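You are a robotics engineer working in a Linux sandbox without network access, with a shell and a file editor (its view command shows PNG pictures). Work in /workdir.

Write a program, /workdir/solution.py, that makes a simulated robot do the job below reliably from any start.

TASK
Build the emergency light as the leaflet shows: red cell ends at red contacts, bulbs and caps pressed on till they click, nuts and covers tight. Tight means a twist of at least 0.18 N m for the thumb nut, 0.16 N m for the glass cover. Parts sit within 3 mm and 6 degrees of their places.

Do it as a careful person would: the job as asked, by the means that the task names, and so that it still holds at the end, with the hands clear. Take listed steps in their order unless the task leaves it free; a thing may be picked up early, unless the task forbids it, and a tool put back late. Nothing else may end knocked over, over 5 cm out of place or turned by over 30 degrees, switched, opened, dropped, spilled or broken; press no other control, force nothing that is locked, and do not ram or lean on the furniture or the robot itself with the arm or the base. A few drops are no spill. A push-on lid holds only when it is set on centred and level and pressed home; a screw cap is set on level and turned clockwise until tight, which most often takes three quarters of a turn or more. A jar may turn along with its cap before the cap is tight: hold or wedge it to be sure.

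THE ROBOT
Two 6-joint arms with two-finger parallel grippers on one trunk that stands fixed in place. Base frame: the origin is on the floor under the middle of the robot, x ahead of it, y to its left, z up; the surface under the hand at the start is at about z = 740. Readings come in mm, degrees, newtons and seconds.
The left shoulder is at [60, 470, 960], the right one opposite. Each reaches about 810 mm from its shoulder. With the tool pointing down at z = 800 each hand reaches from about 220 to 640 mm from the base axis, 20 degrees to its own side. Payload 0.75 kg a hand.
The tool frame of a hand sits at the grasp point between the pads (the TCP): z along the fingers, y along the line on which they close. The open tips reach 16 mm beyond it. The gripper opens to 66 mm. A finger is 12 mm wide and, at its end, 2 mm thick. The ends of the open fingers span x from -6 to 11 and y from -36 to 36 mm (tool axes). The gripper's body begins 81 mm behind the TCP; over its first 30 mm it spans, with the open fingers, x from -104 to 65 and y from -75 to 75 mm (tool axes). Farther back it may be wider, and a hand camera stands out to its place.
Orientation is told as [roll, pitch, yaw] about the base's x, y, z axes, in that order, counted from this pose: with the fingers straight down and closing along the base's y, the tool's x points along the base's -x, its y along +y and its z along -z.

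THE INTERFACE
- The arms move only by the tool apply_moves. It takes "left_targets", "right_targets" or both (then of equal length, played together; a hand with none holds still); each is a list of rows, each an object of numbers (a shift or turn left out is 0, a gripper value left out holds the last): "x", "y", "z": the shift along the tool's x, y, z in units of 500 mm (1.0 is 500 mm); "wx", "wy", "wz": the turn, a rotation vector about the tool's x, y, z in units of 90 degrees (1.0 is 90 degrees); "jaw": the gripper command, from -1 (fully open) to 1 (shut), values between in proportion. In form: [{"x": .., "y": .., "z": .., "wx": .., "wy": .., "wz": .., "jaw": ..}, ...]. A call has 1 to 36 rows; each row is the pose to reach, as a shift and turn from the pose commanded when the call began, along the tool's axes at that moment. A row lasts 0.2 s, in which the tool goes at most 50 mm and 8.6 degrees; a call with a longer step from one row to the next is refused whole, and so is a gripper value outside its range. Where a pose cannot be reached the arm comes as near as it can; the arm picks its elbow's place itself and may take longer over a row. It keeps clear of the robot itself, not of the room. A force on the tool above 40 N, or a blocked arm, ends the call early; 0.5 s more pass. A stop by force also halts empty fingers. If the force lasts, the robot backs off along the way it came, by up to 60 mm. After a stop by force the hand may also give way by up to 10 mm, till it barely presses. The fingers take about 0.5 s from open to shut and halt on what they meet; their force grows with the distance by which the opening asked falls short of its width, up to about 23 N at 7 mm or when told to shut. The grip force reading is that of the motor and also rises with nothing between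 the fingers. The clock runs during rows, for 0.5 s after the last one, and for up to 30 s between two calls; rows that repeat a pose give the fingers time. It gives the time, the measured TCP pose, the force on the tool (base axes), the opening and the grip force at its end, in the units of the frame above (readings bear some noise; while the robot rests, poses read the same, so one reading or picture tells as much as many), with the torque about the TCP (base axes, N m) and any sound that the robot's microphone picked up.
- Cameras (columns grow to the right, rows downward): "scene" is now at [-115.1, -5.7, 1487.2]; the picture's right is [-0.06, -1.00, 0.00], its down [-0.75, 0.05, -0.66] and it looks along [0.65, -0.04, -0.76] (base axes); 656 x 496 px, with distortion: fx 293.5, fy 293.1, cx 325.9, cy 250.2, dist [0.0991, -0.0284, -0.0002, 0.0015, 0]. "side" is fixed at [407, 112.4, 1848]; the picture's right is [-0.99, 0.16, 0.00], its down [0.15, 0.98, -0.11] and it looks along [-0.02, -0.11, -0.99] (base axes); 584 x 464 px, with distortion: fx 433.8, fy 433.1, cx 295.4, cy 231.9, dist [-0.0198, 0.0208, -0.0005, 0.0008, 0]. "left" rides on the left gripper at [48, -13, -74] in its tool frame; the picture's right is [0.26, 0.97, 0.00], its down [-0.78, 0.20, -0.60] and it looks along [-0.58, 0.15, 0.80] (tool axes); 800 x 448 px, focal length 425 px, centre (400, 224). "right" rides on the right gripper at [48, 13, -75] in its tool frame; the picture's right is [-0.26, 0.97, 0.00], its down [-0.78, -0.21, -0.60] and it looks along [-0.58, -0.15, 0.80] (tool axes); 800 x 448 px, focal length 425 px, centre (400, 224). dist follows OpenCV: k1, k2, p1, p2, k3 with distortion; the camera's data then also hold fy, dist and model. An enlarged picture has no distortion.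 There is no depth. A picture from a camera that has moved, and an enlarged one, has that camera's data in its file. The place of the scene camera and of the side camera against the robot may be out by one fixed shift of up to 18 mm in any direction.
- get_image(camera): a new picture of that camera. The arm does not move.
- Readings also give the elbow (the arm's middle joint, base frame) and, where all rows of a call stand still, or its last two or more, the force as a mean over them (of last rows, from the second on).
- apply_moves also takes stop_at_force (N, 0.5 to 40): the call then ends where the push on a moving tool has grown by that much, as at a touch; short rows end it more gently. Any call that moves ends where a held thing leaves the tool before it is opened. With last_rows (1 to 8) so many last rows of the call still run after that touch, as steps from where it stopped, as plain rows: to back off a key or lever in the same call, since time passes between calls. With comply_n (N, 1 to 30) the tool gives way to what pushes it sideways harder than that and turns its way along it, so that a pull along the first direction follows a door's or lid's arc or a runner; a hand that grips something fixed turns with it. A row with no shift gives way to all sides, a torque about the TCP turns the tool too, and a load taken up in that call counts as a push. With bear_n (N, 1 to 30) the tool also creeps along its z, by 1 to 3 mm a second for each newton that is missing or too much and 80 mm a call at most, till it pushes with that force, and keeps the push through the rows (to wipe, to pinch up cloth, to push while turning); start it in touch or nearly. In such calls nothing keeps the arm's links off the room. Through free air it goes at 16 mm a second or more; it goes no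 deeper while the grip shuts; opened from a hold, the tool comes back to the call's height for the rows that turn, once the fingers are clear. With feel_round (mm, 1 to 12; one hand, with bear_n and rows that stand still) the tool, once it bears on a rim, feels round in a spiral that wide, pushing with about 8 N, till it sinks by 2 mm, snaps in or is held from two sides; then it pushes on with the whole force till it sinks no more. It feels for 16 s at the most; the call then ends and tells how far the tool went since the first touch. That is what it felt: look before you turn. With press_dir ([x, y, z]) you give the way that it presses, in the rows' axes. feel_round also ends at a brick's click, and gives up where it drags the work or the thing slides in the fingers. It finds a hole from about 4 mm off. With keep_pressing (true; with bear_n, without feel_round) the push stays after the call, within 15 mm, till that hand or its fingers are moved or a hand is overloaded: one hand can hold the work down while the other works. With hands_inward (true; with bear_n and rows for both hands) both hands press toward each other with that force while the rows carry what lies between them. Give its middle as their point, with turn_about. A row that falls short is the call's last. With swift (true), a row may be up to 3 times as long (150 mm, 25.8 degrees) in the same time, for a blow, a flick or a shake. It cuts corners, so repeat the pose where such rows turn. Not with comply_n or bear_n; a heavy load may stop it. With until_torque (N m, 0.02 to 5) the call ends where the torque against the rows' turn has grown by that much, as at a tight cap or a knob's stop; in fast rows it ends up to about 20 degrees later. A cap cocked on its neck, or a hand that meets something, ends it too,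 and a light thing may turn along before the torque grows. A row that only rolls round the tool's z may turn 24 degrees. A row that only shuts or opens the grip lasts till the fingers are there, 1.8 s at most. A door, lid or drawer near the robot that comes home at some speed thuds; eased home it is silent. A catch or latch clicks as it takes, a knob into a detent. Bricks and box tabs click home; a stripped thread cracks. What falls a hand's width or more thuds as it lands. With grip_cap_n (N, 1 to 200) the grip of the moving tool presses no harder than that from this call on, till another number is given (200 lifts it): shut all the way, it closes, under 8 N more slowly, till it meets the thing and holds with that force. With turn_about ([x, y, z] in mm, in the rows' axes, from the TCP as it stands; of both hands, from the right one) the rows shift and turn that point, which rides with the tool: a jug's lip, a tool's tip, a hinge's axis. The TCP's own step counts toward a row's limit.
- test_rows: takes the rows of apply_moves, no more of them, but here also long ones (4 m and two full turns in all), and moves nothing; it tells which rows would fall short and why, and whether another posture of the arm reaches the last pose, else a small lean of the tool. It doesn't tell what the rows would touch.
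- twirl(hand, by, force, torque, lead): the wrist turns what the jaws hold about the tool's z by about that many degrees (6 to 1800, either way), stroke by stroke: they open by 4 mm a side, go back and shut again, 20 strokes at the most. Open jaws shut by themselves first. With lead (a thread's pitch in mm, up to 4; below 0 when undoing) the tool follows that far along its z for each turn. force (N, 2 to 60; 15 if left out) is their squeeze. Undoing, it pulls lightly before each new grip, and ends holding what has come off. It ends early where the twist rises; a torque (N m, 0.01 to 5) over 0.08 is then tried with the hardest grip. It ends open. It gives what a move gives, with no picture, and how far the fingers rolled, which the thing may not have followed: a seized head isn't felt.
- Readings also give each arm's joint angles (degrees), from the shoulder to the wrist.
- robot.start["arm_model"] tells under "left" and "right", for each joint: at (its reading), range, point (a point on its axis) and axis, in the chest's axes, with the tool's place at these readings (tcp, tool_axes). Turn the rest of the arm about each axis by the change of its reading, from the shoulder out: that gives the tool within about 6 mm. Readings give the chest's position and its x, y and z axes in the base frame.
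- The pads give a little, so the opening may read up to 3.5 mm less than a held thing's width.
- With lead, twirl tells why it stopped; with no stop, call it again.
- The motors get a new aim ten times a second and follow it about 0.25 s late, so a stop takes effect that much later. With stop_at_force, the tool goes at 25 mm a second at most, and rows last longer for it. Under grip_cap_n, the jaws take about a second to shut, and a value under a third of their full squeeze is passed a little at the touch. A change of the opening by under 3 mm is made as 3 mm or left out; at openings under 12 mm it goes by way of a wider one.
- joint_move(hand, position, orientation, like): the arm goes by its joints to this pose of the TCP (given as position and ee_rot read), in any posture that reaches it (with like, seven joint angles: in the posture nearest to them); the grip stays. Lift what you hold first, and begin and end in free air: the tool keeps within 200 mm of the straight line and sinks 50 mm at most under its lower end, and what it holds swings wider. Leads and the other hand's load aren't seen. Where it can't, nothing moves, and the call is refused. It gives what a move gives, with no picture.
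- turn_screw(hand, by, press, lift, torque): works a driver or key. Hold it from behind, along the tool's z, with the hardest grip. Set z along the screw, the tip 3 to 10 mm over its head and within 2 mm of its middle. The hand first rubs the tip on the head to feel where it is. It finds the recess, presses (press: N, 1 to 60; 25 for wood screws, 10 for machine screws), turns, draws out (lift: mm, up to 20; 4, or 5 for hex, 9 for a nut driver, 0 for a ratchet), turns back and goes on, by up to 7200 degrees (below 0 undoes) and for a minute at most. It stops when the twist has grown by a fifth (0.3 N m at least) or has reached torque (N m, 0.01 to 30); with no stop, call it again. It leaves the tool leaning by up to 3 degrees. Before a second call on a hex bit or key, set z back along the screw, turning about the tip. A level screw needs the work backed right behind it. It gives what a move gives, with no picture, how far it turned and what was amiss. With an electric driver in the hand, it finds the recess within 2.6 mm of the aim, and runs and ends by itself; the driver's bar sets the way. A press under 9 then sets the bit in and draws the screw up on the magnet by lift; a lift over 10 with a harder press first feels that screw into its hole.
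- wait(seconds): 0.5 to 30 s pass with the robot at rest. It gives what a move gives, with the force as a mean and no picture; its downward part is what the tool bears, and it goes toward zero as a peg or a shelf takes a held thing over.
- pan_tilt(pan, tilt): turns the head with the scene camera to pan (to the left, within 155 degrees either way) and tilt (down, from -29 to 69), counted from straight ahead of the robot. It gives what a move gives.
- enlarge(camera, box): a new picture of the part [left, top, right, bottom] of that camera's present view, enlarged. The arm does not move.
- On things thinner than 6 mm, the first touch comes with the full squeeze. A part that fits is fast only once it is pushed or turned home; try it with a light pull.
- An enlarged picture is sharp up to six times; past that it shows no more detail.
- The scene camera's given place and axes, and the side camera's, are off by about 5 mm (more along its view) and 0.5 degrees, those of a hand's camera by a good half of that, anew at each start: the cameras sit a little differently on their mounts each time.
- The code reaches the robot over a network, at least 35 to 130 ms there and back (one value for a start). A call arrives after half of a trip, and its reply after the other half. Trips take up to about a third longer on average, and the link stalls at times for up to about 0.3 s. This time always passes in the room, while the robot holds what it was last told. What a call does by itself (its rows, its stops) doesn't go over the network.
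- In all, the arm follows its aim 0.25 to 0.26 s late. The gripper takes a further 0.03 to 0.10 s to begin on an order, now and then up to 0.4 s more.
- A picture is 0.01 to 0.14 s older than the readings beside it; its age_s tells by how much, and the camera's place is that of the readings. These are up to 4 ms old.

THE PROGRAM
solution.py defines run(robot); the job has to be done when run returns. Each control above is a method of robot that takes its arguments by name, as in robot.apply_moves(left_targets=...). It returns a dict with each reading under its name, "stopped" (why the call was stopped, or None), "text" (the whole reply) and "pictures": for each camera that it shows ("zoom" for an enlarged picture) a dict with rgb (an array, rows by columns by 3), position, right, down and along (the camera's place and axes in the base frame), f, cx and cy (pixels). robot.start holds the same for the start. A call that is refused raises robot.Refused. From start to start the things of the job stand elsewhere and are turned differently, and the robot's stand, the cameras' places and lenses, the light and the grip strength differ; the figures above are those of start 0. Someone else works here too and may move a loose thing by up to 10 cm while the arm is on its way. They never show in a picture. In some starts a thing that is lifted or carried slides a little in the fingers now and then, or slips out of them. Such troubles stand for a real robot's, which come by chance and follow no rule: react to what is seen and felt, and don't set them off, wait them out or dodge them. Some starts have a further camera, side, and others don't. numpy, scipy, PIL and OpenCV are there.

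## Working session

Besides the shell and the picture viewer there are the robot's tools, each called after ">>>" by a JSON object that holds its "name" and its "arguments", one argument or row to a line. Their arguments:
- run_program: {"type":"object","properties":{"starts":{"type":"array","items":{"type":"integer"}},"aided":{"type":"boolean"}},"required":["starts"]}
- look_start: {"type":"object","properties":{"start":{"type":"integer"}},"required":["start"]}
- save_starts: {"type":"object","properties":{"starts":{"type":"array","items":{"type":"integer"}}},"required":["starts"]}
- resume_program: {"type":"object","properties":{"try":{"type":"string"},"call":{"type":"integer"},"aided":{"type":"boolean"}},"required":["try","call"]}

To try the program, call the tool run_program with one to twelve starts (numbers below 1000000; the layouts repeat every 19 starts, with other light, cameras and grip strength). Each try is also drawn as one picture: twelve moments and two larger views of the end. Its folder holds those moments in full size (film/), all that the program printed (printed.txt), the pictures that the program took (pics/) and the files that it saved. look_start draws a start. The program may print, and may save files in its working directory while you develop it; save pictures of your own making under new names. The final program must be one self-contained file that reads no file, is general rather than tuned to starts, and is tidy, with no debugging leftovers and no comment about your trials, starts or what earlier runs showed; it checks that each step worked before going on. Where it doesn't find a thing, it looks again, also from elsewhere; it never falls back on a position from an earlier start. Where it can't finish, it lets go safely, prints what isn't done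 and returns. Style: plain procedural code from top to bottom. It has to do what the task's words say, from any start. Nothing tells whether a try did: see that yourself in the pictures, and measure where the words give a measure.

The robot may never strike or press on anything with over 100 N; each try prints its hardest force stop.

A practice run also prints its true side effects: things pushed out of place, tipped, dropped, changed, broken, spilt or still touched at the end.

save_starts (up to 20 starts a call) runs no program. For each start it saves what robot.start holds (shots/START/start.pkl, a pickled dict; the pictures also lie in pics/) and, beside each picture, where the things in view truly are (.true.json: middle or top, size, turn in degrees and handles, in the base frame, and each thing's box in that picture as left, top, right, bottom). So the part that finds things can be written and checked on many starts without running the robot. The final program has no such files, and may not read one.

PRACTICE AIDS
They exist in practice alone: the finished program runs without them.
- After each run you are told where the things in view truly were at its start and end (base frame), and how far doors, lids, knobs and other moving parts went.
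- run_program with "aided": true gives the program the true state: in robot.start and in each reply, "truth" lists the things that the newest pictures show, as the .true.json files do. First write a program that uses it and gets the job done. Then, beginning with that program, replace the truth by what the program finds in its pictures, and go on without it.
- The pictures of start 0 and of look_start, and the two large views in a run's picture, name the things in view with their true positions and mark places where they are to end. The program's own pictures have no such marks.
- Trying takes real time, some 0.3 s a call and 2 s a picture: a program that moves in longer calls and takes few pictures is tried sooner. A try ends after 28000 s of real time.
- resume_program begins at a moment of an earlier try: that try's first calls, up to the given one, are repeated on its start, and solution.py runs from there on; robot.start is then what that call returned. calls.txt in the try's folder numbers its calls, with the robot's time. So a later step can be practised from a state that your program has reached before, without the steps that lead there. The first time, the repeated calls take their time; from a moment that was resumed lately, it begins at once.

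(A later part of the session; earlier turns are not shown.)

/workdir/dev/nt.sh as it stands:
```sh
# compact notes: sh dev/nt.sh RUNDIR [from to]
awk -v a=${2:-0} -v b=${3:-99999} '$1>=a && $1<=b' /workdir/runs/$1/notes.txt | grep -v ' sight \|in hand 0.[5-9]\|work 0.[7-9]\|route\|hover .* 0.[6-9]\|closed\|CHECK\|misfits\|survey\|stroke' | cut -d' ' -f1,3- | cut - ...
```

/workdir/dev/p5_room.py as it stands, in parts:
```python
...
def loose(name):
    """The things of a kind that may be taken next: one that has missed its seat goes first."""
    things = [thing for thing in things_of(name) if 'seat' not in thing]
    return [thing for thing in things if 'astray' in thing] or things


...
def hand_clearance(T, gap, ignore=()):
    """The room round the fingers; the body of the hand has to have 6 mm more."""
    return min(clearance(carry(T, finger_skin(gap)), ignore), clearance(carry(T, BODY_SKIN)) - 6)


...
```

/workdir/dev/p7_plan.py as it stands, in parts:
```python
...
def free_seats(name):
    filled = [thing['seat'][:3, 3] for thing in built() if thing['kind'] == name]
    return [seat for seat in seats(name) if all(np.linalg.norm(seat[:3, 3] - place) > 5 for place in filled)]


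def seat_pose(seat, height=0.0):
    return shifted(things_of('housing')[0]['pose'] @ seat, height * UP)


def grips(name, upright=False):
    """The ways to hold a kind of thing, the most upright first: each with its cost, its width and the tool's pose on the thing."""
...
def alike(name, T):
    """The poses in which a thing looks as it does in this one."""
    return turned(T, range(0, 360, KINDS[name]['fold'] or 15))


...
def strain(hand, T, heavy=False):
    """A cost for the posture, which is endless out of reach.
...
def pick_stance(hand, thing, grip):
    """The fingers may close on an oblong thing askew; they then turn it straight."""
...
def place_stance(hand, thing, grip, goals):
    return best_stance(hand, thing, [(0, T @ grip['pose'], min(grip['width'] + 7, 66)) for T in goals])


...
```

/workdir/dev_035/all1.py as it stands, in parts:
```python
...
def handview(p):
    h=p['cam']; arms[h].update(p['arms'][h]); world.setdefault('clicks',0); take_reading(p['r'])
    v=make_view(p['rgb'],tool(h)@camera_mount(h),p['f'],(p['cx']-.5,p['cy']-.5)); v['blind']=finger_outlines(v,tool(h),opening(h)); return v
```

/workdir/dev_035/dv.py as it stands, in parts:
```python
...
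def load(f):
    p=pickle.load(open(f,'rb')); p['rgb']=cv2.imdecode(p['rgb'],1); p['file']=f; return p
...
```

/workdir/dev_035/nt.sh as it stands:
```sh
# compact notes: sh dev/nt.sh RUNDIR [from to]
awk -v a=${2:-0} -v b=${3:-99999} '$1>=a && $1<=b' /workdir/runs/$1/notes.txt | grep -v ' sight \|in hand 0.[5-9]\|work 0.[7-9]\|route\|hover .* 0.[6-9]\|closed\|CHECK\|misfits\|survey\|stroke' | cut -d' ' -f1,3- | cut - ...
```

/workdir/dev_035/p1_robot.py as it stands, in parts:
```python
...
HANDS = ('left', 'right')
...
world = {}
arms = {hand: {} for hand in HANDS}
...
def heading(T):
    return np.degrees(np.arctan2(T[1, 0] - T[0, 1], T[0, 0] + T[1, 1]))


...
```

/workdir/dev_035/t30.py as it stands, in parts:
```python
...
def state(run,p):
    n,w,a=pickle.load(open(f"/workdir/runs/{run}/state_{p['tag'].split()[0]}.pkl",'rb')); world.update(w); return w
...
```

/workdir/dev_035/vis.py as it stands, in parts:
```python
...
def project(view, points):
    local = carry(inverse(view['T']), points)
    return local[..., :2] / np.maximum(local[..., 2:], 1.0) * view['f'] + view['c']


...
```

```bash
cd /workdir; sh dev/nt.sh 036_start34 205 345; echo; sh dev/nt.sh 036_start41 150 215; echo;  sh dev/nt.sh 036_start48 205 290
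```

```text
219 in 0 [1.1 0.3 8.5 -0.1 -0.1 -0.0] [2.9 -1.6 5.9 -0.6 -0.7 -0.0] [-3.9 3.6 15.8]
224 in 1 [0.5 -1.3 7.2 -0.3 -0.0 -0.1] [2.5 -1.9 5.9 -0.6 -0.7 0.0] [1.4 0.1 14.7]
229 in 2 [2.8 -1.0 7.8 -0.3 -0.6 -0.1] [2.0 -1.2 5.7 -0.4 -0.5 -0.0] [2.3 -1.6 14.5]
230 felt [-1.6 0.1 2.5 0.0 -0.0 0.8]
235 in 3 [0.7 -4.6 11.5 -0.4 -0.4 -0.3] [1.0 -3.9 6.7 -0.6 -0.5 -0.4] [3.7 -2.9 14.4]
236 felt [-1.9 -2.0 6.4 -1.5 -1.7 0.4]
241 in 4 [-0.5 0.7 5.0 0.1 0.0 0.0] [0.8 0.1 0.9 0.2 -0.2 -0.2] [-10.6 7.7 14.0]
250 touch left 0.13 [0.4 -1.0 -0.4 -0.3 -0.2 -0.2] [1.5 -1.9 7.8]
251 ===== charger module left  0.68 0.00 [601.4 586.6] [493.4 171.3] [32.5 47.3 70.1 5.3 64.1 16.6]
270 in 0 [2.4 1.3 9.9 -0.3 -0.2 0.2] [3.8 0.3 9.7 -0.2 -0.7 0.8] [-12.0 10.8 25.4]
275 in 1 [2.1 0.4 9.8 -0.1 -0.4 -0.1] [2.0 0.3 9.7 -0.1 -0.4 -0.1] [-7.0 7.3 37.3]
280 STOP [32.5 47.3 69.8 5.4 64.7 16.7] [32.2 47.6 70.0 5.7 63.9 16.4] [3.5 0.9 35.8]
282 in 2 [0.7 0.4 9.2 -0.1 0.0 0.1] [-0.4 -1.1 0.8 -0.4 0.3 -0.0] [16.8 -10.9 -3.3]
292 touch left 0.26 [0.8 -1.6 2.4 -0.2 -0.3 -0.3] [1.6 0.2 10.5]
293 TROUBLE the charger module does not stand in its pocket
301 ===== charger module left relay 7.32 0.00 [493.2 171.6] [450.0 410.0] [6.7 29.0 109.6 5.0 43.0 9.4]
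315 down [0.2 -0.1 1.3 0.1 -0.2 0.3]
318 ===== charger module left  1.61 0.00 [450.2 409.9] [493.2 171.6] [32.4 47.4 69.9 5.5 64.3 16.4]
330 work 0.66 [-0.0 0.2 -0.2 0.3 -0.1 0.1]
332 in 0 [0.2 -0.1 6.4 -0.1 0.2 -0.1] [0.6 0.3 1.7 0.1 -0.2 0.3] [-2.3 1.6 13.1]
340 touch left 0.15 [-0.3 -0.6 0.1 0.0 0.1 0.1] [-4.0 2.8 8.9]
341 ===== front plate left  0.28 0.00 [354.8 155.8] [508.5 214.8] [27.6 42.9 73.3 5.2 65.4 11.9]

151 seen cell 0.95 [0.5 -0.4 -1.5 0.0 0.0 -0.4]
151 ===== surge module left  9.82 32.00 [533.5 221.5] [423.9 -63.7] [64.0 64.7 43.1 -30.9 57.7 -108.0]
170 in 0 [0.3 -0.7 6.9 -0.3 0.0 -0.0] [0.1 -1.5 -0.9 -0.3 0.1 -0.2] [-5.7 10.1 3.7]
179 touch right 0.27 [2.3 0.9 3.2 0.2 -0.1 0.1] [-13.0 -15.9 9.8]
180 TROUBLE the surge module does not stand in its pocket
185 ===== surge module right relay 6.07 0.00 [424.4 -64.8] [470.0 -180.0] [34.2 44.7 78.8 2.9 54.4 7.4]
198 down [0.7 3.2 3.1 0.0 -0.3 0.5]
201 ===== surge module right  1.12 0.00 [470.7 -176.8] [424.4 -64.8] [46.8 51.3 62.8 2.8 63.6 53.3]
214 in 0 [-0.5 -0.1 8.1 0.0 0.1 0.1] [0.4 0.8 0.3 0.2 -0.0 -0.3] [-1.2 -1.8 8.6]

211 in 0 [0.3 0.6 5.9 -0.1 0.2 0.1] [3.1 -1.7 5.3 -0.5 -0.7 0.0] [0.7 0.0 14.2]
215 in 1 [0.2 0.1 8.1 -0.0 -0.1 -0.0] [0.3 -0.5 0.7 -0.1 -0.1 -0.1] [-2.4 2.9 8.8]
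224 touch left 0.11 [0.5 0.1 1.1 0.1 0.0 -0.1] [0.1 1.5 12.1]
225 ===== charger module left  0.61 0.00 [514.0 527.9] [425.6 151.0] [41.8 40.6 84.0 -1.1 54.5 42.4]
227 TROUBLE the hands find no way to bring a charger module to its place
232 ===== charger module left  1.13 0.00 [514.1 527.9] [425.6 151.0] [41.8 40.6 84.0 -1.1 54.5 42.4]
245 work 0.68 [-0.1 0.2 -0.2 -0.1 0.0 -0.0]
248 in 0 [0.7 -0.4 4.8 -0.0 -0.3 -0.1] [-0.0 0.1 0.5 -0.2 -0.1 -0.0] [-3.7 3.9 7.5]
256 touch left 0.13 [0.8 -0.4 1.3 -0.3 -0.3 0.1] [5.0 -4.4 12.3]
257 ===== front plate left  0.75 0.00 [297.0 15.9] [426.4 105.1] [45.6 43.4 72.6 -1.1 63.1 46.2]
274 in 0 [-0.4 -0.1 21.6 0.1 0.2 -0.1] [0.0 -0.2 0.6 -0.1 -0.2 -0.1] [1.4 -1.3 4.1]
278 seen front plate 0.92 [0.1 0.0 0.3 0.0 0.1 -0.1]
282 ===== thumb nut left  1.06 0.00 [379.6 370.2] [424.6 234.9] [33.7 29.0 99.0 -1.1 51.1 4.1]
```

```bash
cd /workdir; awk '$1>=251 && $1<=293' runs/036_start34/notes.txt | cut -c1-170; cat dev/t47.py; cat dev/t30.py; ls runs/036_start34/p02[5-9]*
```

```text
251 t388 CHECKPOINT charger
251 t388 ===== charger module left  0.68 0.00 [601.4 586.6] [493.4 171.3] [32.5 47.3 70.1 5.3 64.1 16.6]
251 t388 route 2 23.70
254 t392 hover charger module 0.91 [-4.8 -3.4 4.3 0.0 0.0 0.5]
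260 t399 closed 17.10 18 [0.6 -0.1 -0.6 0.1 -0.0 -0.1] 33.10
262 t400 in hand 0.87 [0.5 -0.8 1.4 -0.5 0.1 0.2] 17.10 4 0.00 0
262 t400 route 2 19.30
265 t405 work 0.89 [0.1 0.1 -0.4 -0.1 0.2 -0.1]
267 t406 work 0.70 [-0.0 -0.1 -0.0 0.3 -0.1 0.1]
270 t410 in 0 [2.4 1.3 9.9 -0.3 -0.2 0.2] [3.8 0.3 9.7 -0.2 -0.7 0.8] [-12.0 10.8 25.4]
272 t411 work 0.72 [0.3 0.2 0.0 0.0 -0.0 -0.1]
275 t415 in 1 [2.1 0.4 9.8 -0.1 -0.4 -0.1] [2.0 0.3 9.7 -0.1 -0.4 -0.1] [-7.0 7.3 37.3]
277 t416 work 0.71 [-0.1 0.3 0.2 0.0 0.0 -0.0]
280 t419 STOP [32.5 47.3 69.8 5.4 64.7 16.7] [32.2 47.6 70.0 5.7 63.9 16.4] [3.5 0.9 35.8]
282 t421 in 2 [0.7 0.4 9.2 -0.1 0.0 0.1] [-0.4 -1.1 0.8 -0.4 0.3 -0.0] [16.8 -10.9 -3.3]
287 t426 work 0.89 [-0.4 -0.2 -0.2 -0.2 0.1 -0.0]
292 t432 touch left 0.26 [0.8 -1.6 2.4 -0.2 -0.3 -0.3] [1.6 0.2 10.5]
293 t433 TROUBLE the charger module does not stand in its pocket
exec(open('/workdir/dev/t30.py').read().split("if __name__")[0])
ims=[];lab=[]
for a in sys.argv[1:]:
    run,n=a.split(':'); p=load(f'/workdir/runs/{run}/p{int(n):04d}.pkl'); state(run,p); v=handview(p); h=p['cam']; th=arms[h]['held']
    world['things']=p['things']
    if th: th['pose']=held_pose(h)
    c=tool(h)[:3,3]; im=overlay(dict(v,plain=.6),[body(o) for o in world['things'] if np.linalg.norm(o['pose'][:2,3]-c[:2])<reach_of(o)+60],s=1); ims.append(im); lab.append(a[-8:])
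sheet(ims,'/workdir/v.png',2,1. if len(ims)<=4 else .9,lab)
exec(open('/workdir/dev/all1.py').read())
def state(run,p):
    n,w,a=pickle.load(open(f"/workdir/runs/{run}/state_{p['tag'].split()[0]}.pkl",'rb')); world.update(w); return w
def inhand(run,n):
    p=load(f'/workdir/runs/{run}/p{n:04d}.pkl'); state(run,p); v=handview(p); h=p['cam']; th=arms[h]['held']; th['pose']=held_pose(h)
    oth=built()
    P,q=refit([v],th,oth,(2,2,1,1.5,1.5,1.5),(14,9,5,3),spacing=3.)
    g=gap_between(inverse(tool(h))@P,arms[h]['grip']); print(run,n,v['gain'],q,g)
    im=overlay(v,[body(dict(th,pose=P))],[body(o) for o in oth],s=2); c=(project(v,carry(P,(0,0,10)))*2).astype(int)
    im=cv2.copyMakeBorder(im,200,200,200,200,0); return im[c[1]:c[1]+400,c[0]:c[0]+400],'%s %d %.2f'%(run[-2:],n,q)
if __name__=='__main__':
    o=[inhand(a.split(':')[0],int(a.split(':')[1])) for a in sys.argv[1:]]
    sheet([i for i,_ in o],'/workdir/v.png',4,labels=[l for _,l in o])
runs/036_start34/p0254.pkl
runs/036_start34/p0262.pkl
runs/036_start34/p0265.pkl
runs/036_start34/p0267.pkl
runs/036_start34/p0272.pkl
runs/036_start34/p0277.pkl
runs/036_start34/p0287.pkl
runs/036_start34/p0296.pkl
runs/036_start34/p0297.pkl
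runs/036_start34/p0298.pkl
runs/036_start34/p0299.pkl
```

```bash
cd /workdir; export OMP_NUM_THREADS=1; python dev/t47.py 036_start34:254 036_start34:262 036_start34:267 036_start34:287
```

```text
(no output)
```

View /workdir/v.png

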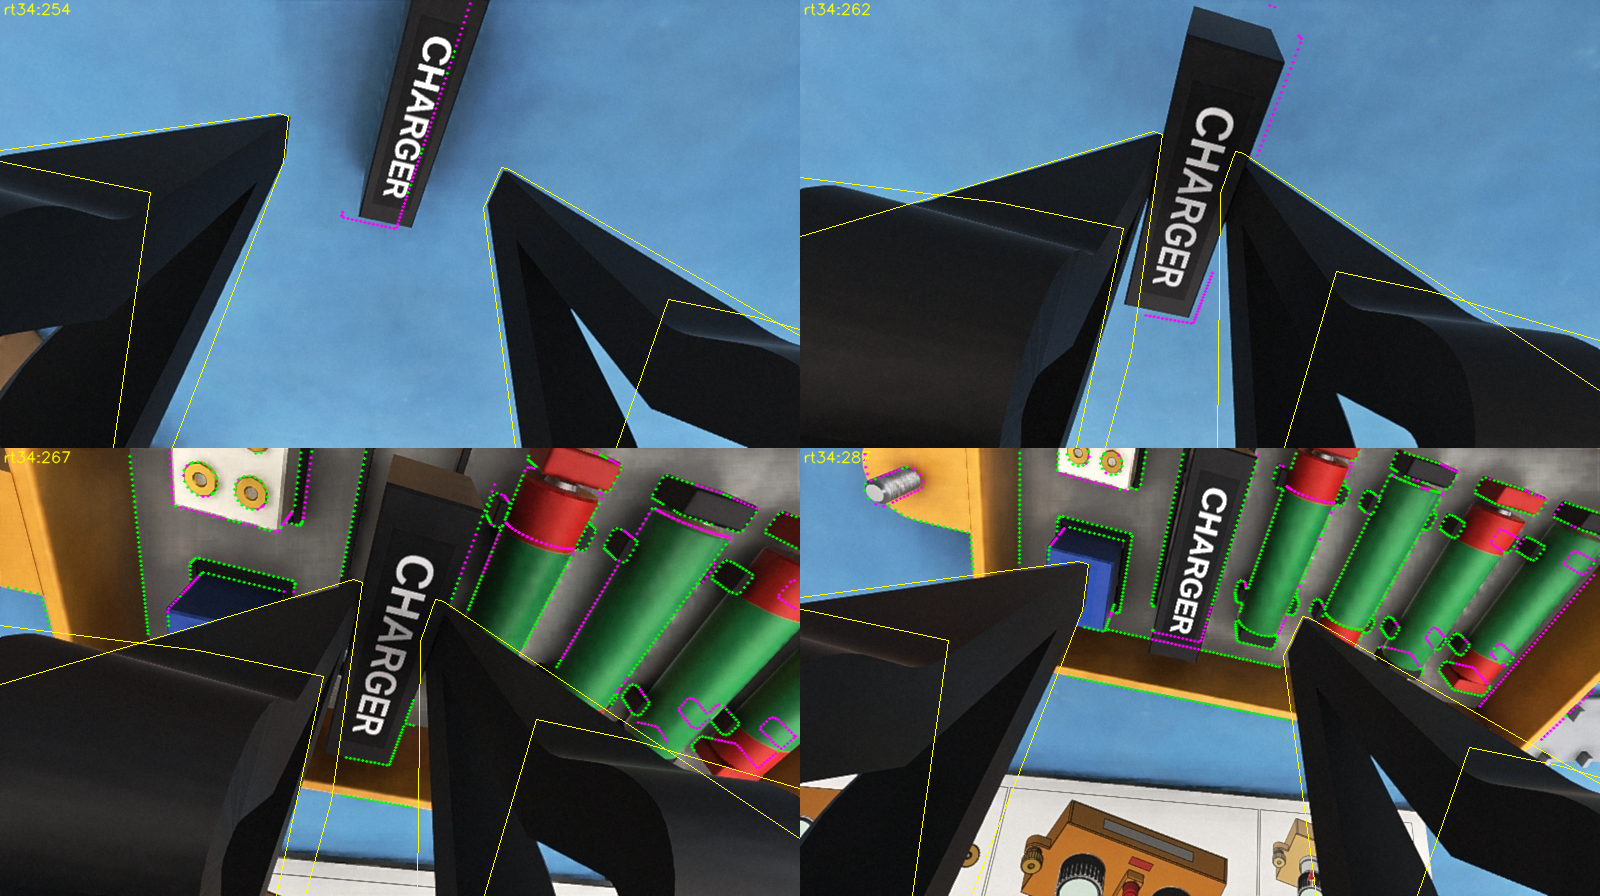

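```bash
cd /workdir; export OMP_NUM_THREADS=1; awk '$1>=225 && $1<=234' runs/036_start48/notes.txt | cut -c1-170; cat > dev/t50.py <<'E'
import re,glob,pickle,numpy as np,os,sys
np.set_printoptions(precision=1,suppress=True,linewidth=200)
vec=lambda s:[np.array(x.split(),float) for x in re.findall(r'\[([^\]]*)\]',s)]
rows={}
for run in sorted(sum((glob.glob(f'/workdir/runs/{r}_start*') for r in sys.argv[1:]),[])):
    cur=None
    for l in open(run+'/notes.txt'):
        n=int(l.split()[0])
        if ' ===== ' in l: cur=None if 'shift' in l or 'relay' in l else dict(kind=l.split('===== ')[1].split(' left')[0].split(' right')[0],ih=[],run=run[-11:],xy=vec(l)[0])
        if cur is None: continue
        if ' hover ' in l: cur['dz']=vec(l)[0][2]; cur['q']=float(l.split('[')[0].split()[-1])
        if ' in hand ' in l:
            cur['ih'].append(vec(l)[0][2])
            if 'z' not in cur:
                p=pickle.load(open(f'{run}/p{n:04d}.pkl','rb')); cur['z']=p['arms'][p['cam']]['origin'][2,3]-740; cur['n']=n
        if re.match(r'\d+ t\d+ in \d',l):
            if 'end' not in cur: rows.setdefault(cur['kind'],[]).append(cur)
            cur['end']=vec(l)[1][2]; cur['tries']=int(l.split()[3])+1
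for k,r in rows.items():
    r=[c for c in r if 'z' in c]
    z=np.array([c['z'] for c in r]); e=np.array([c['end'] for c in r]); ih=np.array([sum(c['ih']) for c in r])
    print(k,len(r),'z',z.mean().round(1),z.std().round(1),'ih',ih.mean().round(1),ih.std().round(1),'end',e.mean().round(1),e.std().round(1),'corr',np.corrcoef(z,e)[0,1].round(2),np.corrcoef(z,ih)[0,1].round(2),np.corrcoef(ih,e)[0,1].round(2),'tries',np.bincount([c['tries'] for c in r])[1:])
    print('   ',np.sort(z))
E
python dev/t50.py 035 036
```

```text
225 t376 CHECKPOINT charger
225 t376 ===== charger module left  0.61 0.00 [514.0 527.9] [425.6 151.0] [41.8 40.6 84.0 -1.1 54.5 42.4]
227 t379 hover charger module 0.87 [-2.6 10.2 -11.8 0.1 0.1 0.5]
227 t379 TROUBLE the hands find no way to bring a charger module to its place
232 t385 survey work 0.86
232 t385 survey ((froate [297.0 16.0] 0.80) (glaver [692.0 -235.0] 0.96) (glaver [575.0 -136.0] 0.96) (bululb [508.0 -131.0] 0.94) (bululb [421.0 -257.0] 0.90) (reftor [5
232 t385 ===== charger module left  1.13 0.00 [514.1 527.9] [425.6 151.0] [41.8 40.6 84.0 -1.1 54.5 42.4]
234 t394 hover charger module 0.93 [-2.4 1.2 0.2 0.0 0.0 0.4]
cell 78 z 0.5 2.8 ih -0.9 1.5 end 0.0 0.7 corr -0.0 0.35 -0.22 tries [72  5  0  0  1]
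    [-4.4 -3.9 -3.9 -3.8 -3.8 -3.6 -3.6 -3.1 -3.  -3.  -2.9 -2.9 -2.8 -2.8 -2.6 -2.4 -2.4 -2.4 -2.4 -2.3 -2.3 -2.1 -1.9 -1.9 -1.8 -1.7 -1.7 -1.2 -1.1 -0.9 -0.8 -0.5 -0.3 -0.2 -0.   0.2  0.9  0.9  1.
  1.   1.   1.2  1.4  1.5  1.5  1.8  2.1  2.1  2.2  2.3  2.3  2.4  2.6  2.6  2.6  2.6  2.7  2.7  2.8  2.9  3.   3.2  3.2  3.2  3.3  3.4  3.7  4.   4.1  4.2  4.2  4.3  4.5  4.5  4.7  5.2  5.4  5.5]
surge module 19 z 0.2 2.1 ih -0.2 0.8 end 0.4 0.9 corr 0.75 0.24 0.08 tries [15  1  3]
    [-4.8 -4.7 -1.2 -0.9 -0.8 -0.6  0.   0.1  0.4  0.7  0.8  0.9  1.2  1.2  1.4  1.4  1.9  3.3  3.6]
mains terminal 18 z 1.6 0.9 ih 0.1 0.8 end 1.1 0.4 corr 0.02 0.74 -0.07 tries [12  3  1  1  1]
    [0.4 0.6 0.7 0.8 1.  1.  1.1 1.2 1.3 1.6 1.8 2.2 2.3 2.4 2.4 2.7 3.  3.4]
charger module 19 z 0.3 1.0 ih 0.1 1.4 end 0.8 1.3 corr -0.07 0.16 0.1 tries [14  3  1  1]
    [-0.3 -0.2 -0.2 -0.2 -0.2 -0.2 -0.1 -0.   0.   0.   0.1  0.1  0.1  0.1  0.3  0.4  0.8  1.7  3.9]
front plate 18 z 12.5 0.7 ih 0.0 0.6 end 0.4 0.4 corr 0.03 -0.09 -0.11 tries [18]
    [10.4 12.1 12.2 12.3 12.3 12.4 12.5 12.5 12.5 12.6 12.6 12.7 12.7 12.8 12.9 13.  13.5 13.7]
thumb nut 36 z 0.7 0.9 ih 0.5 1.0 end 6.3 0.6 corr 0.36 0.66 0.02 tries [34  1  0  1]
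    [-0.9 -0.6 -0.5 -0.2 -0.2 -0.2 -0.1 -0.1 -0.1 -0.  -0.   0.   0.   0.3  0.5  0.5  0.6  0.6  0.7  0.7  0.7  0.9  0.9  1.1  1.1  1.2  1.2  1.4  1.5  1.8  2.   2.1  2.3  2.4  2.5  2.5]
green cap 17 z 0.4 1.2 ih 0.1 1.2 end 0.8 0.9 corr -0.43 0.72 -0.24 tries [17]
    [-2.7 -0.9 -0.5 -0.2  0.3  0.4  0.4  0.5  0.5  0.5  0.6  0.6  0.6  0.8  0.8  0.8  3.7]
red cap 16 z 0.7 0.6 ih -0.7 1.9 end 1.3 0.8 corr 0.33 -0.19 -0.73 tries [13  3]
    [-0.5 -0.3 -0.   0.1  0.3  0.6  0.7  0.7  0.7  0.7  0.7  0.9  1.1  1.5  1.6  1.7]
bulb 32 z 0.2 0.8 ih -0.2 1.5 end 1.0 1.3 corr 0.01 -0.05 -0.55 tries [24  5  3]
    [-1.1 -1.  -1.  -1.  -0.9 -0.7 -0.7 -0.5 -0.4 -0.3 -0.1  0.   0.   0.1  0.1  0.1  0.2  0.3  0.3  0.3  0.3  0.4  0.7  0.8  0.9  0.9  0.9  1.   1.1  1.2  1.7  2.1]
reflector 32 z 1.5 2.3 ih 1.1 2.2 end 0.1 0.3 corr -0.01 0.89 -0.03 tries [32]
    [-0.8 -0.6 -0.3 -0.3 -0.1 -0.1 -0.   0.1  0.2  0.2  0.3  0.3  0.3  0.4  0.5  0.6  0.6  0.8  0.9  0.9  1.1  1.3  1.5  1.7  2.2  2.8  2.8  5.   6.2  6.4  6.5  7.6]
glass cover 32 z 0.9 0.7 ih 0.8 2.4 end 5.6 0.7 corr 0.33 0.32 -0.06 tries [30  1  1]
    [-0.4 -0.2 -0.1 -0.  -0.   0.1  0.1  0.2  0.4  0.6  0.6  0.7  0.8  0.8  0.8  0.9  0.9  0.9  1.2  1.3  1.3  1.4  1.4  1.6  1.6  1.7  1.7  1.7  1.8  1.9  2.   2.2]
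```

```bash
cd /workdir; export OMP_NUM_THREADS=1; ls runs/036_start34 | grep -v '^p0' ; cat > dev/t51.py <<'E'
import re,glob,numpy as np,sys
vec=lambda s:[np.array(x.split(),float) for x in re.findall(r'\[([^\]]*)\]',s)]
for run in sorted(sum((glob.glob(f'/workdir/runs/{r}_start*') for r in sys.argv[1:]),[])):
    kind=None; last=''
    for l in open(run+'/notes.txt'):
        if ' ===== ' in l: kind=l.split('===== ')[1].split(' left')[0].split(' right')[0]
        if ' in hand ' in l and vec(l):
            v=vec(l)[0]
            if np.linalg.norm(v[3:])>4.5 or np.linalg.norm(v[:3])>5: print(run[-11:],kind,l.strip()[:120])
        if ' felt ' in l: print(run[-11:],kind,'     FELT',vec(last)[1][:3] if len(vec(last))>1 else '',vec(l)[0][:3])
        last=l
E
python dev/t51.py 032 033 034 035 036
```

```text
calls.txt
film
film.png
log.jsonl
notes.txt
p1004.pkl
pics
printed.txt
solution.py
state_bulb.pkl
state_cell.pkl
state_charger.pkl
state_front.pkl
state_glass.pkl
state_green.pkl
state_mains.pkl
state_red.pkl
state_reflector.pkl
state_surge.pkl
state_thumb.pkl
034_start22 surge module 170 t294 in hand 0.67 [-1.6 1.2 4.8 0.2 -0.2 0.1] 21.00 [6.1 5.3 6.7 2.6]
034_start25 mains terminal      FELT [ 1.9 -0.6  5.4] [ 0.3 -0.7  1.3]
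034_start30 cell 150 t267 in hand 0.34 [4.7 0.3 6.1 -0.0 -0.1 -0.1] 16.70 [3.2 3.0 2.1 3.4]
034_start30 cell      FELT [ 3.5 -0.2  4.7] [3.8 1.2 4.1]
034_start30 cell 161 t294 in hand 0.44 [3.8 -0.1 6.4 -0.3 -0.1 -0.4] 16.70 [3.0 2.4 2.1 4.4]
034_start30 charger module      FELT [ 1.3 -1.6  4.7] [-7.1 -0.   1.6]
034_start30 front plate      FELT [0.4 1.8 2.5] [-1.   1.1 -0.2]
035_start21 thumb nut 365 t598 in hand 0.75 [2.3 -0.1 -5.4 0.1 1.1 0.0] 23.00 16
035_start21 reflector 617 t1047 in hand 0.68 [-3.1 0.3 5.1 -0.4 -0.5 -0.0] 40.10 44
035_start21 reflector 637 t1084 in hand 0.66 [-2.2 -0.1 6.0 0.4 0.5 -0.0] 40.10 48
035_start26 cell 151 t256 in hand 0.90 [-1.5 -0.0 -1.3 0.1 -11.6 -0.4] 16.80 36
035_start26 charger module 220 t340 in hand 0.82 [-4.6 0.9 4.4 0.4 -0.4 -0.2] 17.00 4
035_start29 cell      FELT [ 3.  -5.8 12.6] [ 1.2 -0.5  3.5]
035_start29 cell      FELT [1.2 0.3 2.8] [ 0.4 -0.   2.8]
035_start29 cell      FELT [0.4 0.6 3. ] [0.3 0.4 1.5]
035_start31 cell 129 t229 in hand 0.89 [-2.0 0.0 -0.5 0.0 -11.7 0.8] 16.60 36
035_start31 bulb 491 t786 in hand 0.78 [2.1 -0.1 -1.8 0.1 7.7 -0.1] 28.60 24
035_start31 bulb      FELT [ 0.9 -1.7  7.2] [ 0.2 -0.7  1.9]
035_start31 bulb 543 t860 in hand 0.89 [2.2 -0.2 -1.2 0.3 8.0 -0.1] 28.30 24
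035_start31 reflector 579 t908 in hand 0.70 [-3.1 0.1 5.2 0.0 -0.5 0.0] 40.30 36
035_start31 glass cover 651 t1033 in hand 0.75 [3.0 0.1 10.7 -0.3 6.5 0.0] 55.20 32
035_start32 thumb nut 343 t567 in hand 0.67 [2.1 -0.5 -5.3 -0.2 0.5 -0.0] 23.20 48
035_start32 red cap 463 t795 in hand 0.81 [-3.3 -1.1 5.9 -0.1 -0.3 -0.0] 18.10 4
035_start32 reflector 600 t1012 in hand 0.64 [-3.8 0.3 6.4 0.0 -0.2 0.0] 40.20 56
035_start33 cell 107 t195 in hand 0.92 [-1.6 0.1 -0.5 -0.0 -9.5 0.6] 16.80 36
035_start33 mains terminal      FELT [ 1.4 -1.1  5.7] [-1.7 -0.6  2.4]
035_start33 charger module      FELT [-0.3 -0.8  5.8] [-1.4 -1.   3.2]
035_start33 charger module      FELT [ 1.  -1.2  6. ] [-1.8 -0.9  1.7]
036_start34 mains terminal      FELT [ 2.  -1.2  5.7] [-1.6  0.1  2.5]
036_start34 mains terminal      FELT [ 1.  -3.9  6.7] [-1.9 -2.   6.4]
036_start34 bulb 634 t943 in hand 0.94 [2.0 -0.1 -1.8 -0.1 6.7 0.1] 28.30 24 0.64 1
036_start41 surge module 161 t283 in hand 0.81 [2.9 0.5 0.8 0.1 8.9 0.2] 20.90 24 0.00 0
036_start41 surge module 193 t347 in hand 0.77 [3.1 0.4 -4.0 -0.3 0.7 0.7] 21.10 40 0.00 0
036_start41 thumb nut 441 t734 in hand 0.70 [1.2 -0.2 0.2 -0.2 8.5 0.0] 24.30 44 0.67 2
036_start41 thumb nut      FELT [ 2.6  0.4 11.1] [  0.8 -14.8  -5.2]
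036_start41 thumb nut 447 t757 in hand 0.66 [-4.4 -1.6 2.3 -0.7 -26.9 -0.1] 24.20 92 0.18 2
036_start42 bulb 553 t877 in hand 0.94 [2.0 -0.0 -1.1 -0.0 7.7 0.0] 28.40 24 0.66 0
036_start44 reflector 653 t980 in hand 0.74 [-1.4 -0.5 4.8 -0.2 -0.3 -0.0] 39.80 48 0.00 0
036_start47 glass cover 784 t1276 in hand 0.96 [1.8 0.0 5.6 0.2 4.4 -0.0] 55.40 12 0.41 11
036_start48 cell 133 t265 in hand 0.97 [0.8 0.7 -5.6 0.4 8.0 -1.8] 16.70 28 0.00 0
036_start48 cell 145 t281 in hand 0.96 [-0.5 -0.2 -1.0 -0.1 -7.2 0.5] 16.70 36 0.65 3
036_start48 reflector 658 t1075 in hand 0.79 [-1.7 -0.8 5.5 -0.0 0.5 0.0] 39.60 40 0.00 0
```

```bash
cd /workdir; cat > dev/t52.py <<'E'
import re,glob,numpy as np,sys
vec=lambda s:[np.array(x.split(),float) for x in re.findall(r'\[([^\]]*)\]',s)]
out={}
for run in sorted(sum((glob.glob(f'/workdir/runs/{r}_start*') for r in sys.argv[1:]),[])):
    cur=None
    for l in open(run+'/notes.txt'):
        if ' ===== ' in l:
            kind=l.split('===== ')[1].split(' left')[0].split(' right')[0]; cur=None
            if kind in ('green cap','red cap','bulb') and 'relay' not in l and 'shift' not in l:
                cur=[run[-2:],'t%.0f'%float(l.split('[')[0].split()[-1])]; out.setdefault(kind,[]).append(cur)
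        if cur is None: continue
        if re.match(r'\d+ t\d+ in \d',l): cur.append('in%.1f/F%.0f'%(vec(l)[1][2],vec(l)[2][2]))
        if ' touch ' in l: cur.append('T%.1f'%vec(l)[0][2])
        if ' press ' in l: cur.append('P%s:%.0f%s'%(l.split()[3],vec(l)[1][2],'!' if 'True' in l else ''))
for k,v in out.items():
    print(k)
    for c in v: print('  ',' '.join(c))
E
python dev/t52.py 035 036
```

```text
green cap
   21 t24 in0.4/F6 T1.3 P7:15!
   23 t24 in0.6/F5 T-0.0
   26 t0 in0.4/F7 T1.6 P7:10!
   29 t0 in0.1/F7 T0.2
   31 t24 in2.2/F8 T0.2
   32 t24 in1.0/F5 T0.1
   33 t0 in-0.3/F7 T0.9 P7:12!
   34 t0 in0.2/F8 T0.6 P7:11!
   35 t0 in0.2/F8 T0.9 P7:10 P12:13!
   36 t0 in-0.1/F6 T1.4 P7:14!
   37 t24 in0.4/F6 T0.5 P7:13!
   42 t24 in1.7/F7 T0.1
   44 t0 in0.1/F8 T1.1 P7:11!
   45 t0 in2.9/F8 T-3.3 P7:7 P12:10 P17:16 P22:25 P27:28 T-5.4 P7:8 P12:14 P17:20 P22:24 P27:30 T-2.7 P7:6
   46 t16 in1.4/F9 T-0.1
   47 t16 in2.1/F4 T1.0 P7:10!
   48 t0 in0.8/F9
red cap
   21 t24 in1.3/F7 T2.4
   23 t0 in4.2/F10 in0.9/F8 T2.4 P7:13!
   26 t0 in1.7/F10
   29 t16 in1.6/F10 T2.4
   31 t24 in1.4/F9 T3.0 P7:12!
   32 t24 in-1.3/F4 T4.4 P7:4 T2.3 P7:12!
   33 t32 in1.2/F9
   34 t16 in1.2/F8
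   35 t0 in1.1/F10
   36 t24 in1.9/F10 T2.1
   37 t8 in2.1/F9
   42 t0 in1.0/F7 T2.6 P7:10!
   44 t24 in4.0/F13 in1.6/F9 T2.8 P7:15!
   46 t16 in6.2/F13 in1.7/F8 T2.6 P7:10!
   47 t8 in1.0/F7 T2.6 P7:15!
   48 t0 in2.0/F7 T2.7
bulb
   21 t8 in0.5/F8 T2.4 P7:13 P12:16!
   21 t0 in1.4/F5 T2.0 P7:14 P12:21!
   23 t16 in1.2/F6 T0.5 P7:12 P12:16!
   23 t24 in1.4/F9 T1.6 P7:11 P12:15!
   26 t16 in1.2/F10 T2.1 P7:13 P12:18!
   26 t24 in1.6/F12 T1.7 P7:14 P12:16 P17:20!
   29 t0 in0.1/F6 T2.5 P7:10 P12:17 P17:21!
   29 t0 in0.2/F8 T1.9 P7:15 P12:15!
   31 t24 in6.3/F14 in5.8/F15 in7.2/F15 T2.2 P7:11 P12:17!
   31 t8 in4.4/F15 in5.5/F14 in1.5/F11 T2.0 P7:10 P12:13!
   32 t8 in0.6/F7 T1.8 P7:16 P12:17!
   32 t0 in0.0/F5 T1.8 P7:16 P12:21!
   33 t0 in0.3/F6 T1.8 P7:12 P12:16!
   33 t0 in-0.4/F5 T1.5 P7:13 P12:16!
   34 t8 in1.0/F6 T0.6 P7:13!
   34 t24 in6.4/F13 in1.7/F8 T1.5 P7:11 P12:17!
   35 t24 in6.1/F14 in1.5/F7 T1.7 P7:13 P12:16!
   35 t0 in0.1/F4 T1.9 P7:11 P12:13!
   36 t16 in0.4/F6 T1.8 P7:15 P12:15!
   36 t0 in0.5/F7 T2.0 P7:14 P12:17!
   37 t8 in1.0/F8 T1.3 P7:14 P12:19!
   37 t0 in0.2/F9 T1.2 P7:12 P12:16!
   42 t16 in5.5/F15 in7.8/F15 in1.0/F11 T1.6 P7:12 P12:17 P17:18!
   42 t24 in6.3/F12 in2.3/F4 T1.9 P7:12 P12:18!
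   44 t8 in0.8/F8 T1.3 P7:14 P12:16!
   44 t0 in0.5/F4 T2.3 P7:13 P12:17!
   46 t0 in-1.0/F8 T1.8 P7:14 P12:16!
   46 t32 in6.5/F8 in1.1/F7 T1.5 P7:15 P12:20!
   47 t8 in1.5/F8 T2.2 P7:12 P12:18!
   47 t24 in1.9/F8 T0.7 P7:14 P12:13!
   48 t16 in8.6/F12 in1.6/F8 T2.8 P7:13 P12:16 P17:20!
   48 t0 in-0.4/F8 T2.5 P7:15 P12:19!
```

```bash
cd /workdir; export OMP_NUM_THREADS=1; cat dev/t43.py; cat dev/all1.py dev/dv.py | head -60; sh dev/nt.sh 036_start38 40 160 | grep '=====\|TROUB'
```

```text
import sys; sys.argv=['',sys.argv[1],sys.argv[2],sys.argv[3]]
exec(open('/workdir/dev/pv.py').read().split("if __name__")[0])
p=ps[-1]; world['things']=p['things']; 
for h in HANDS: arms[h].update(p['arms'][h])
take_reading(p['r']); map_room(pl)
im=pl['rgb'].copy(); H=world['room']['low']+40*world['room']['tall']
im[H>30]=(im[H>30]*.5+np.array([127,0,0])).astype(np.uint8); im[(H>0)&(H<=30)]=(im[(H>0)&(H<=30)]*.6+np.array([100,100,0])).astype(np.uint8)
Image.fromarray(up(np.concatenate([pl['rgb'],im],1))).save('/workdir/v.png')
for th in loose('cell'):
    print(th['pose'][:3,3],heading(th['pose']),th.get('relayed'),th.get('score'))
    for hand in HANDS:
        print(hand,[(round(np.degrees(np.arccos(-g['pose'][2,2]))),round(pick_stance(hand,th,g)[0],1)) for g in grips('cell') if pick_stance(hand,th,g)[0]<99])
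import pickle,glob,json,os,time,sys
for _f in sorted(glob.glob('/workdir/dev/p[0-9]_*.py')): exec(compile(open(_f).read(),_f,'exec'))
exec(open("/workdir/dev/dv.py").read())
def note(*a): print(*a)
np.set_printoptions(precision=2,suppress=True,linewidth=200)
TR5={'left':np.r_[-0.22,0.07,-0.45,0.64,-0.25,-2.78,-3,-.2,-1.6,-2.4,1.9,1.2,0,0,0],'right':np.r_[0.67,0.27,0.14,-2.48,1.98,2.51,7.2,2.6,-1.8,-4.9,-1.6,-2.0,0,0,0]}
def truths(s):
    th={}
    for f in glob.glob(f'/workdir/shots/{s%19}/pics/*.true.json'):
        for t in json.load(open(f))['things']: th[(t['name'],)+tuple(t['centre'])]=t
    return list(th.values())
def oldview(p,trim):
    h=p['cam']; world['reading']=p['r']; arms[h].update(trim=trim[h],mount=inverse(read_pose(h))@camera_pose(p))
    return make_view(p['rgb'],tool(h)@camera_mount(h),p['f'],(p['cx']-.5,p['cy']-.5))
_ov=oldview
def oldview(p,trim):
    v=_ov(p,trim); v['blind']=finger_outlines(v,tool(p['cam']),opening(p['cam'])); return v
def sceneviews(P): return [make_view(p['rgb'],camera_pose(p),p['f'],(p['cx']-.5,p['cy']-.5)) for p in P if p['cam']=='scene']
def handview(p):
    h=p['cam']; arms[h].update(p['arms'][h]); world.setdefault('clicks',0); take_reading(p['r'])
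    v=make_view(p['rgb'],tool(h)@camera_mount(h),p['f'],(p['cx']-.5,p['cy']-.5)); v['blind']=finger_outlines(v,tool(h),opening(h)); return v
import pickle,glob,cv2,numpy as np,os
from PIL import Image
def load(f):
    p=pickle.load(open(f,'rb')); p['rgb']=cv2.imdecode(p['rgb'],1); p['file']=f; return p
def loadrun(d): return [load(f) for f in sorted(glob.glob(d+'/p*.pkl'))]
def sheet(ims,out,cols=3,scale=1.,labels=None):
    ims=[cv2.resize(np.ascontiguousarray(i),None,fx=scale,fy=scale,interpolation=cv2.INTER_AREA if scale<=1 else cv2.INTER_CUBIC) for i in ims]
    w=max(i.shape[1] for i in ims);h=max(i.shape[0] for i in ims); rows=-(-len(ims)//cols)
    M=np.zeros((h*rows,w*cols,3),np.uint8)
    for k,i in enumerate(ims):
        y,x=k//cols*h,k%cols*w; M[y:y+i.shape[0],x:x+i.shape[1]]=i
        cv2.putText(M,str(labels[k] if labels else k),(x+3,y+14),0,.5,(255,255,0),1,cv2.LINE_AA)
    Image.fromarray(M).save(out)
def mkview(p):
    T=frame(np.c_[p['right'],p['down'],p['along']],p['position'])
    T[:3,:3]=Rot.from_matrix(T[:3,:3]).as_matrix()
    return dict(T=T,f=p['f'],c=np.array([p['cx'],p['cy']])-.5,tint=features(p['rgb']),rgb=p['rgb'],blind=[],margin=4)
def overlay(v,things,others=(),s=1,im=None):
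    if im is None: im=cv2.resize(v['rgb'],None,fx=s,fy=s,interpolation=cv2.INTER_CUBIC)
    for k,(solids,T) in enumerate(things):
        pts,n,a,b,*_=visible_edges(v,solids,T,list(others)+things[:k]+things[k+1:],4.0)
        if not len(pts): continue
        u=project(v,carry(T,pts)); o,st=find_edges(v,u,n,a,b,3)
        for q,oo,ss in zip(u,o,st):
            cv2.circle(im,tuple(int(x) for x in ((q+.5)*s-.5)*16),14,(0,255,0) if abs(oo)<1.5 and ss>.15 else (255,0,255),-1,cv2.LINE_AA,4)
    for h in v['blind']: cv2.polylines(im,[(h*s).astype(np.int32)],True,(255,255,0))
    return im
def bundle(views,poses,groups,fn,P,free,reaches,prior=None,spread=(30,30,30,10,10,10)):
    """views[i] uses poses[groups[i]]"""
    P=dict(P); poses=dict(poses); P0=dict(P); keys=sorted(set(groups)); n=len(free); poses0=dict(poses)
    for reach in reaches:
        m=fn(P); data=[]
        for v,g in zip(views,groups):
            T=poses[g]; pts,nr,a,b,rc=visible_edges(v,m,T,v.get('others',[]))
            if len(pts)<5: continue
            u=project(v,carry(T,pts)); o,st=find_edges(v,u,nr,a,b,reach)
            s=m[rc]; d=pts[:,:2]-s[:,1:3]; r=np.linalg.norm(d,axis=1); inner=(s[:,0]==1)&(abs(r-s[:,6])<abs(r-s[:,5]))
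            uv=np.where(s[:,:1]==1,d/r[:,None],d/np.maximum(s[:,5:7],1e-6)); w=(pts[:,2]-s[:,3])/(s[:,4]-s[:,3])
            data.append((v,g,rc,uv,w,inner,nr,(u*nr).sum(1)+o,st))
46 ===== cell left shift 2.56 8.00 [495.2 -6.0] [445.2 44.0] [42.4 37.9 88.3 8.9 51.2 -64.1]
64 ===== cell left  1.91 0.00 [332.5 425.9] [456.4 93.9] [43.3 53.2 60.8 -0.2 67.3 33.0]
84 ===== cell left  1.96 0.00 [503.1 297.1] [450.1 60.7] [46.1 57.7 51.7 -0.0 71.7 35.7]
105 ===== cell left  2.41 0.00 [340.9 188.8] [462.7 125.6] [40.3 49.7 67.9 -0.0 63.6 29.9]
127 ===== cell left  14.53 16.00 [503.2 255.0] [444.0 28.6] [52.6 52.5 63.6 -13.5 53.8 49.5]
136 TROUBLE the left hand has no proper hold of the cell
139 TROUBLE something has slipped out of the left hand
144 ===== cell left  3.50 8.00 [493.8 244.0] [444.0 28.6] [50.9 56.2 55.2 -6.0 63.9 -136.8]
152 TROUBLE the left hand has no proper hold of the cell
```

```bash
cd /workdir; export OMP_NUM_THREADS=1; cat dev/pv.py; ls runs/036_start38/p0[01]*.pkl | sed 's/.*p0//;s/.pkl//' | tr '\n' ' '; cat > dev/t53.py <<'E'
exec(open('/workdir/dev/t30.py').read().split("if __name__")[0])
run,n=sys.argv[1],int(sys.argv[2])
p=load(f'/workdir/runs/{run}/p{n:04d}.pkl'); state(run,p); v=handview(p); world['things']=p['things']
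for h in HANDS: arms[h].update(p['arms'][h])
th=loose('cell')[0]; print(th['pose'][:3,3],heading(th['pose']))
goals=[T for seat in free_seats('cell') for T in alike('cell',seat_pose(seat))]
for hand in HANDS:
    for g in grips('cell'):
        a,b=pick_stance(hand,th,g),place_stance(hand,th,g,goals)
        if a[0]<99 or b[0]<99: print(hand,round(g['cost'],1),'tilt',round(np.degrees(np.arccos(-g['pose'][2,2]))),'pick %.1f place %.1f'%(a[0],b[0]), 'straight room %.1f'%hand_clearance(th['pose']@g['pose'],30,[th]),'strain %.1f'%strain(hand,th['pose']@g['pose']))
R=world['room']; im=R['plan']['rgb'].copy(); im[R['low']>0]=(im[R['low']>0]*.6+np.array([100,100,0])).astype(np.uint8); im[R['tall']]=(im[R['tall']]*.5+np.array([127,0,0])).astype(np.uint8)
c=project(R['plan'],th['pose'][:3,3]).astype(int); crop=lambda i:cv2.resize(i[max(c[1]-120,0):c[1]+120,max(c[0]-120,0):c[0]+120],None,fx=2.5,fy=2.5)
Image.fromarray(np.concatenate([crop(R['plan']['rgb']),crop(im)],1)).save('/workdir/v.png')
E
python dev/t53.py 036_start38 127
```

```text
exec(open('/workdir/dev/all1.py').read())
run,a,b=sys.argv[1],int(sys.argv[2]),int(sys.argv[3])
ps=[load(f) for f in sorted(glob.glob(f'/workdir/runs/{run}/p*.pkl')) if a<=int(f[-8:-4])<=b]; ps=[p for p in ps if p['cam']=='scene']
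n,w,A=pickle.load(open(f"/workdir/runs/{run}/state_cell.pkl",'rb')); world.update(w)
pl=table_plan([make_view(p['rgb'],shifted(camera_pose(p),world['scene_shift']),p['f'],(p['cx']-.5,p['cy']-.5)) for p in ps])
def up(im): return np.ascontiguousarray(np.rot90(im))
if __name__=='__main__': Image.fromarray(up(pl['rgb'])).save('/workdir/v.png')
003 004 005 007 009 011 013 015 017 019 021 023 026 028 030 032 034 036 038 040 042 044 045 046 048 064 066 072 076 078 084 088 093 096 098 105 108 114 118 120 127 131 142 143 144 146 157 158 159 161 163 165 167 170 172 175 177 179 181 183 185 188 190 192 194 196 198 [503.2  255.03 741.78] 0.015924635564904973
left 0.0 tilt 0 pick inf place 4.5 straight room 0.8 strain 0.0
left 0.0 tilt 0 pick inf place 4.9 straight room 0.8 strain 1.0
left 0.4 tilt 8 pick 10.9 place inf straight room 0.3 strain 0.1
left 0.4 tilt 8 pick inf place 1.6 straight room 0.3 strain 1.1
left 0.4 tilt 8 pick inf place 2.4 straight room 0.3 strain 0.1
left 0.4 tilt 8 pick 11.9 place inf straight room 0.3 strain 1.1
left 1.0 tilt 16 pick 10.9 place inf straight room -0.0 strain 0.3
left 1.0 tilt 16 pick 11.6 place 1.9 straight room -0.0 strain 1.2
left 1.0 tilt 16 pick inf place 2.6 straight room -0.0 strain 0.1
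left 1.0 tilt 16 pick 11.9 place inf straight room -0.0 strain 1.1
left 2.0 tilt 24 pick inf place 2.2 straight room -0.3 strain 1.5
left 2.0 tilt 24 pick 11.1 place 2.7 straight room -0.2 strain 0.9
left 2.0 tilt 24 pick 12.2 place inf straight room -0.2 strain 1.5
left 3.4 tilt 32 pick inf place 2.6 straight room -0.4 strain inf
left 3.4 tilt 32 pick inf place 2.8 straight room -0.3 strain inf
left 5.0 tilt 40 pick inf place 3.1 straight room -0.3 strain inf
left 5.0 tilt 40 pick inf place 3.0 straight room -0.2 strain inf
left 7.0 tilt 48 pick inf place 3.5 straight room -0.1 strain inf
right 3.4 tilt 32 pick inf place 6.9 straight room -0.4 strain inf
right 3.4 tilt 32 pick inf place 6.6 straight room -0.3 strain inf
right 5.0 tilt 40 pick inf place 5.6 straight room -0.3 strain inf
right 5.0 tilt 40 pick inf place 5.4 straight room -0.2 strain inf
right 7.0 tilt 48 pick inf place 5.4 straight room -0.1 strain inf
```

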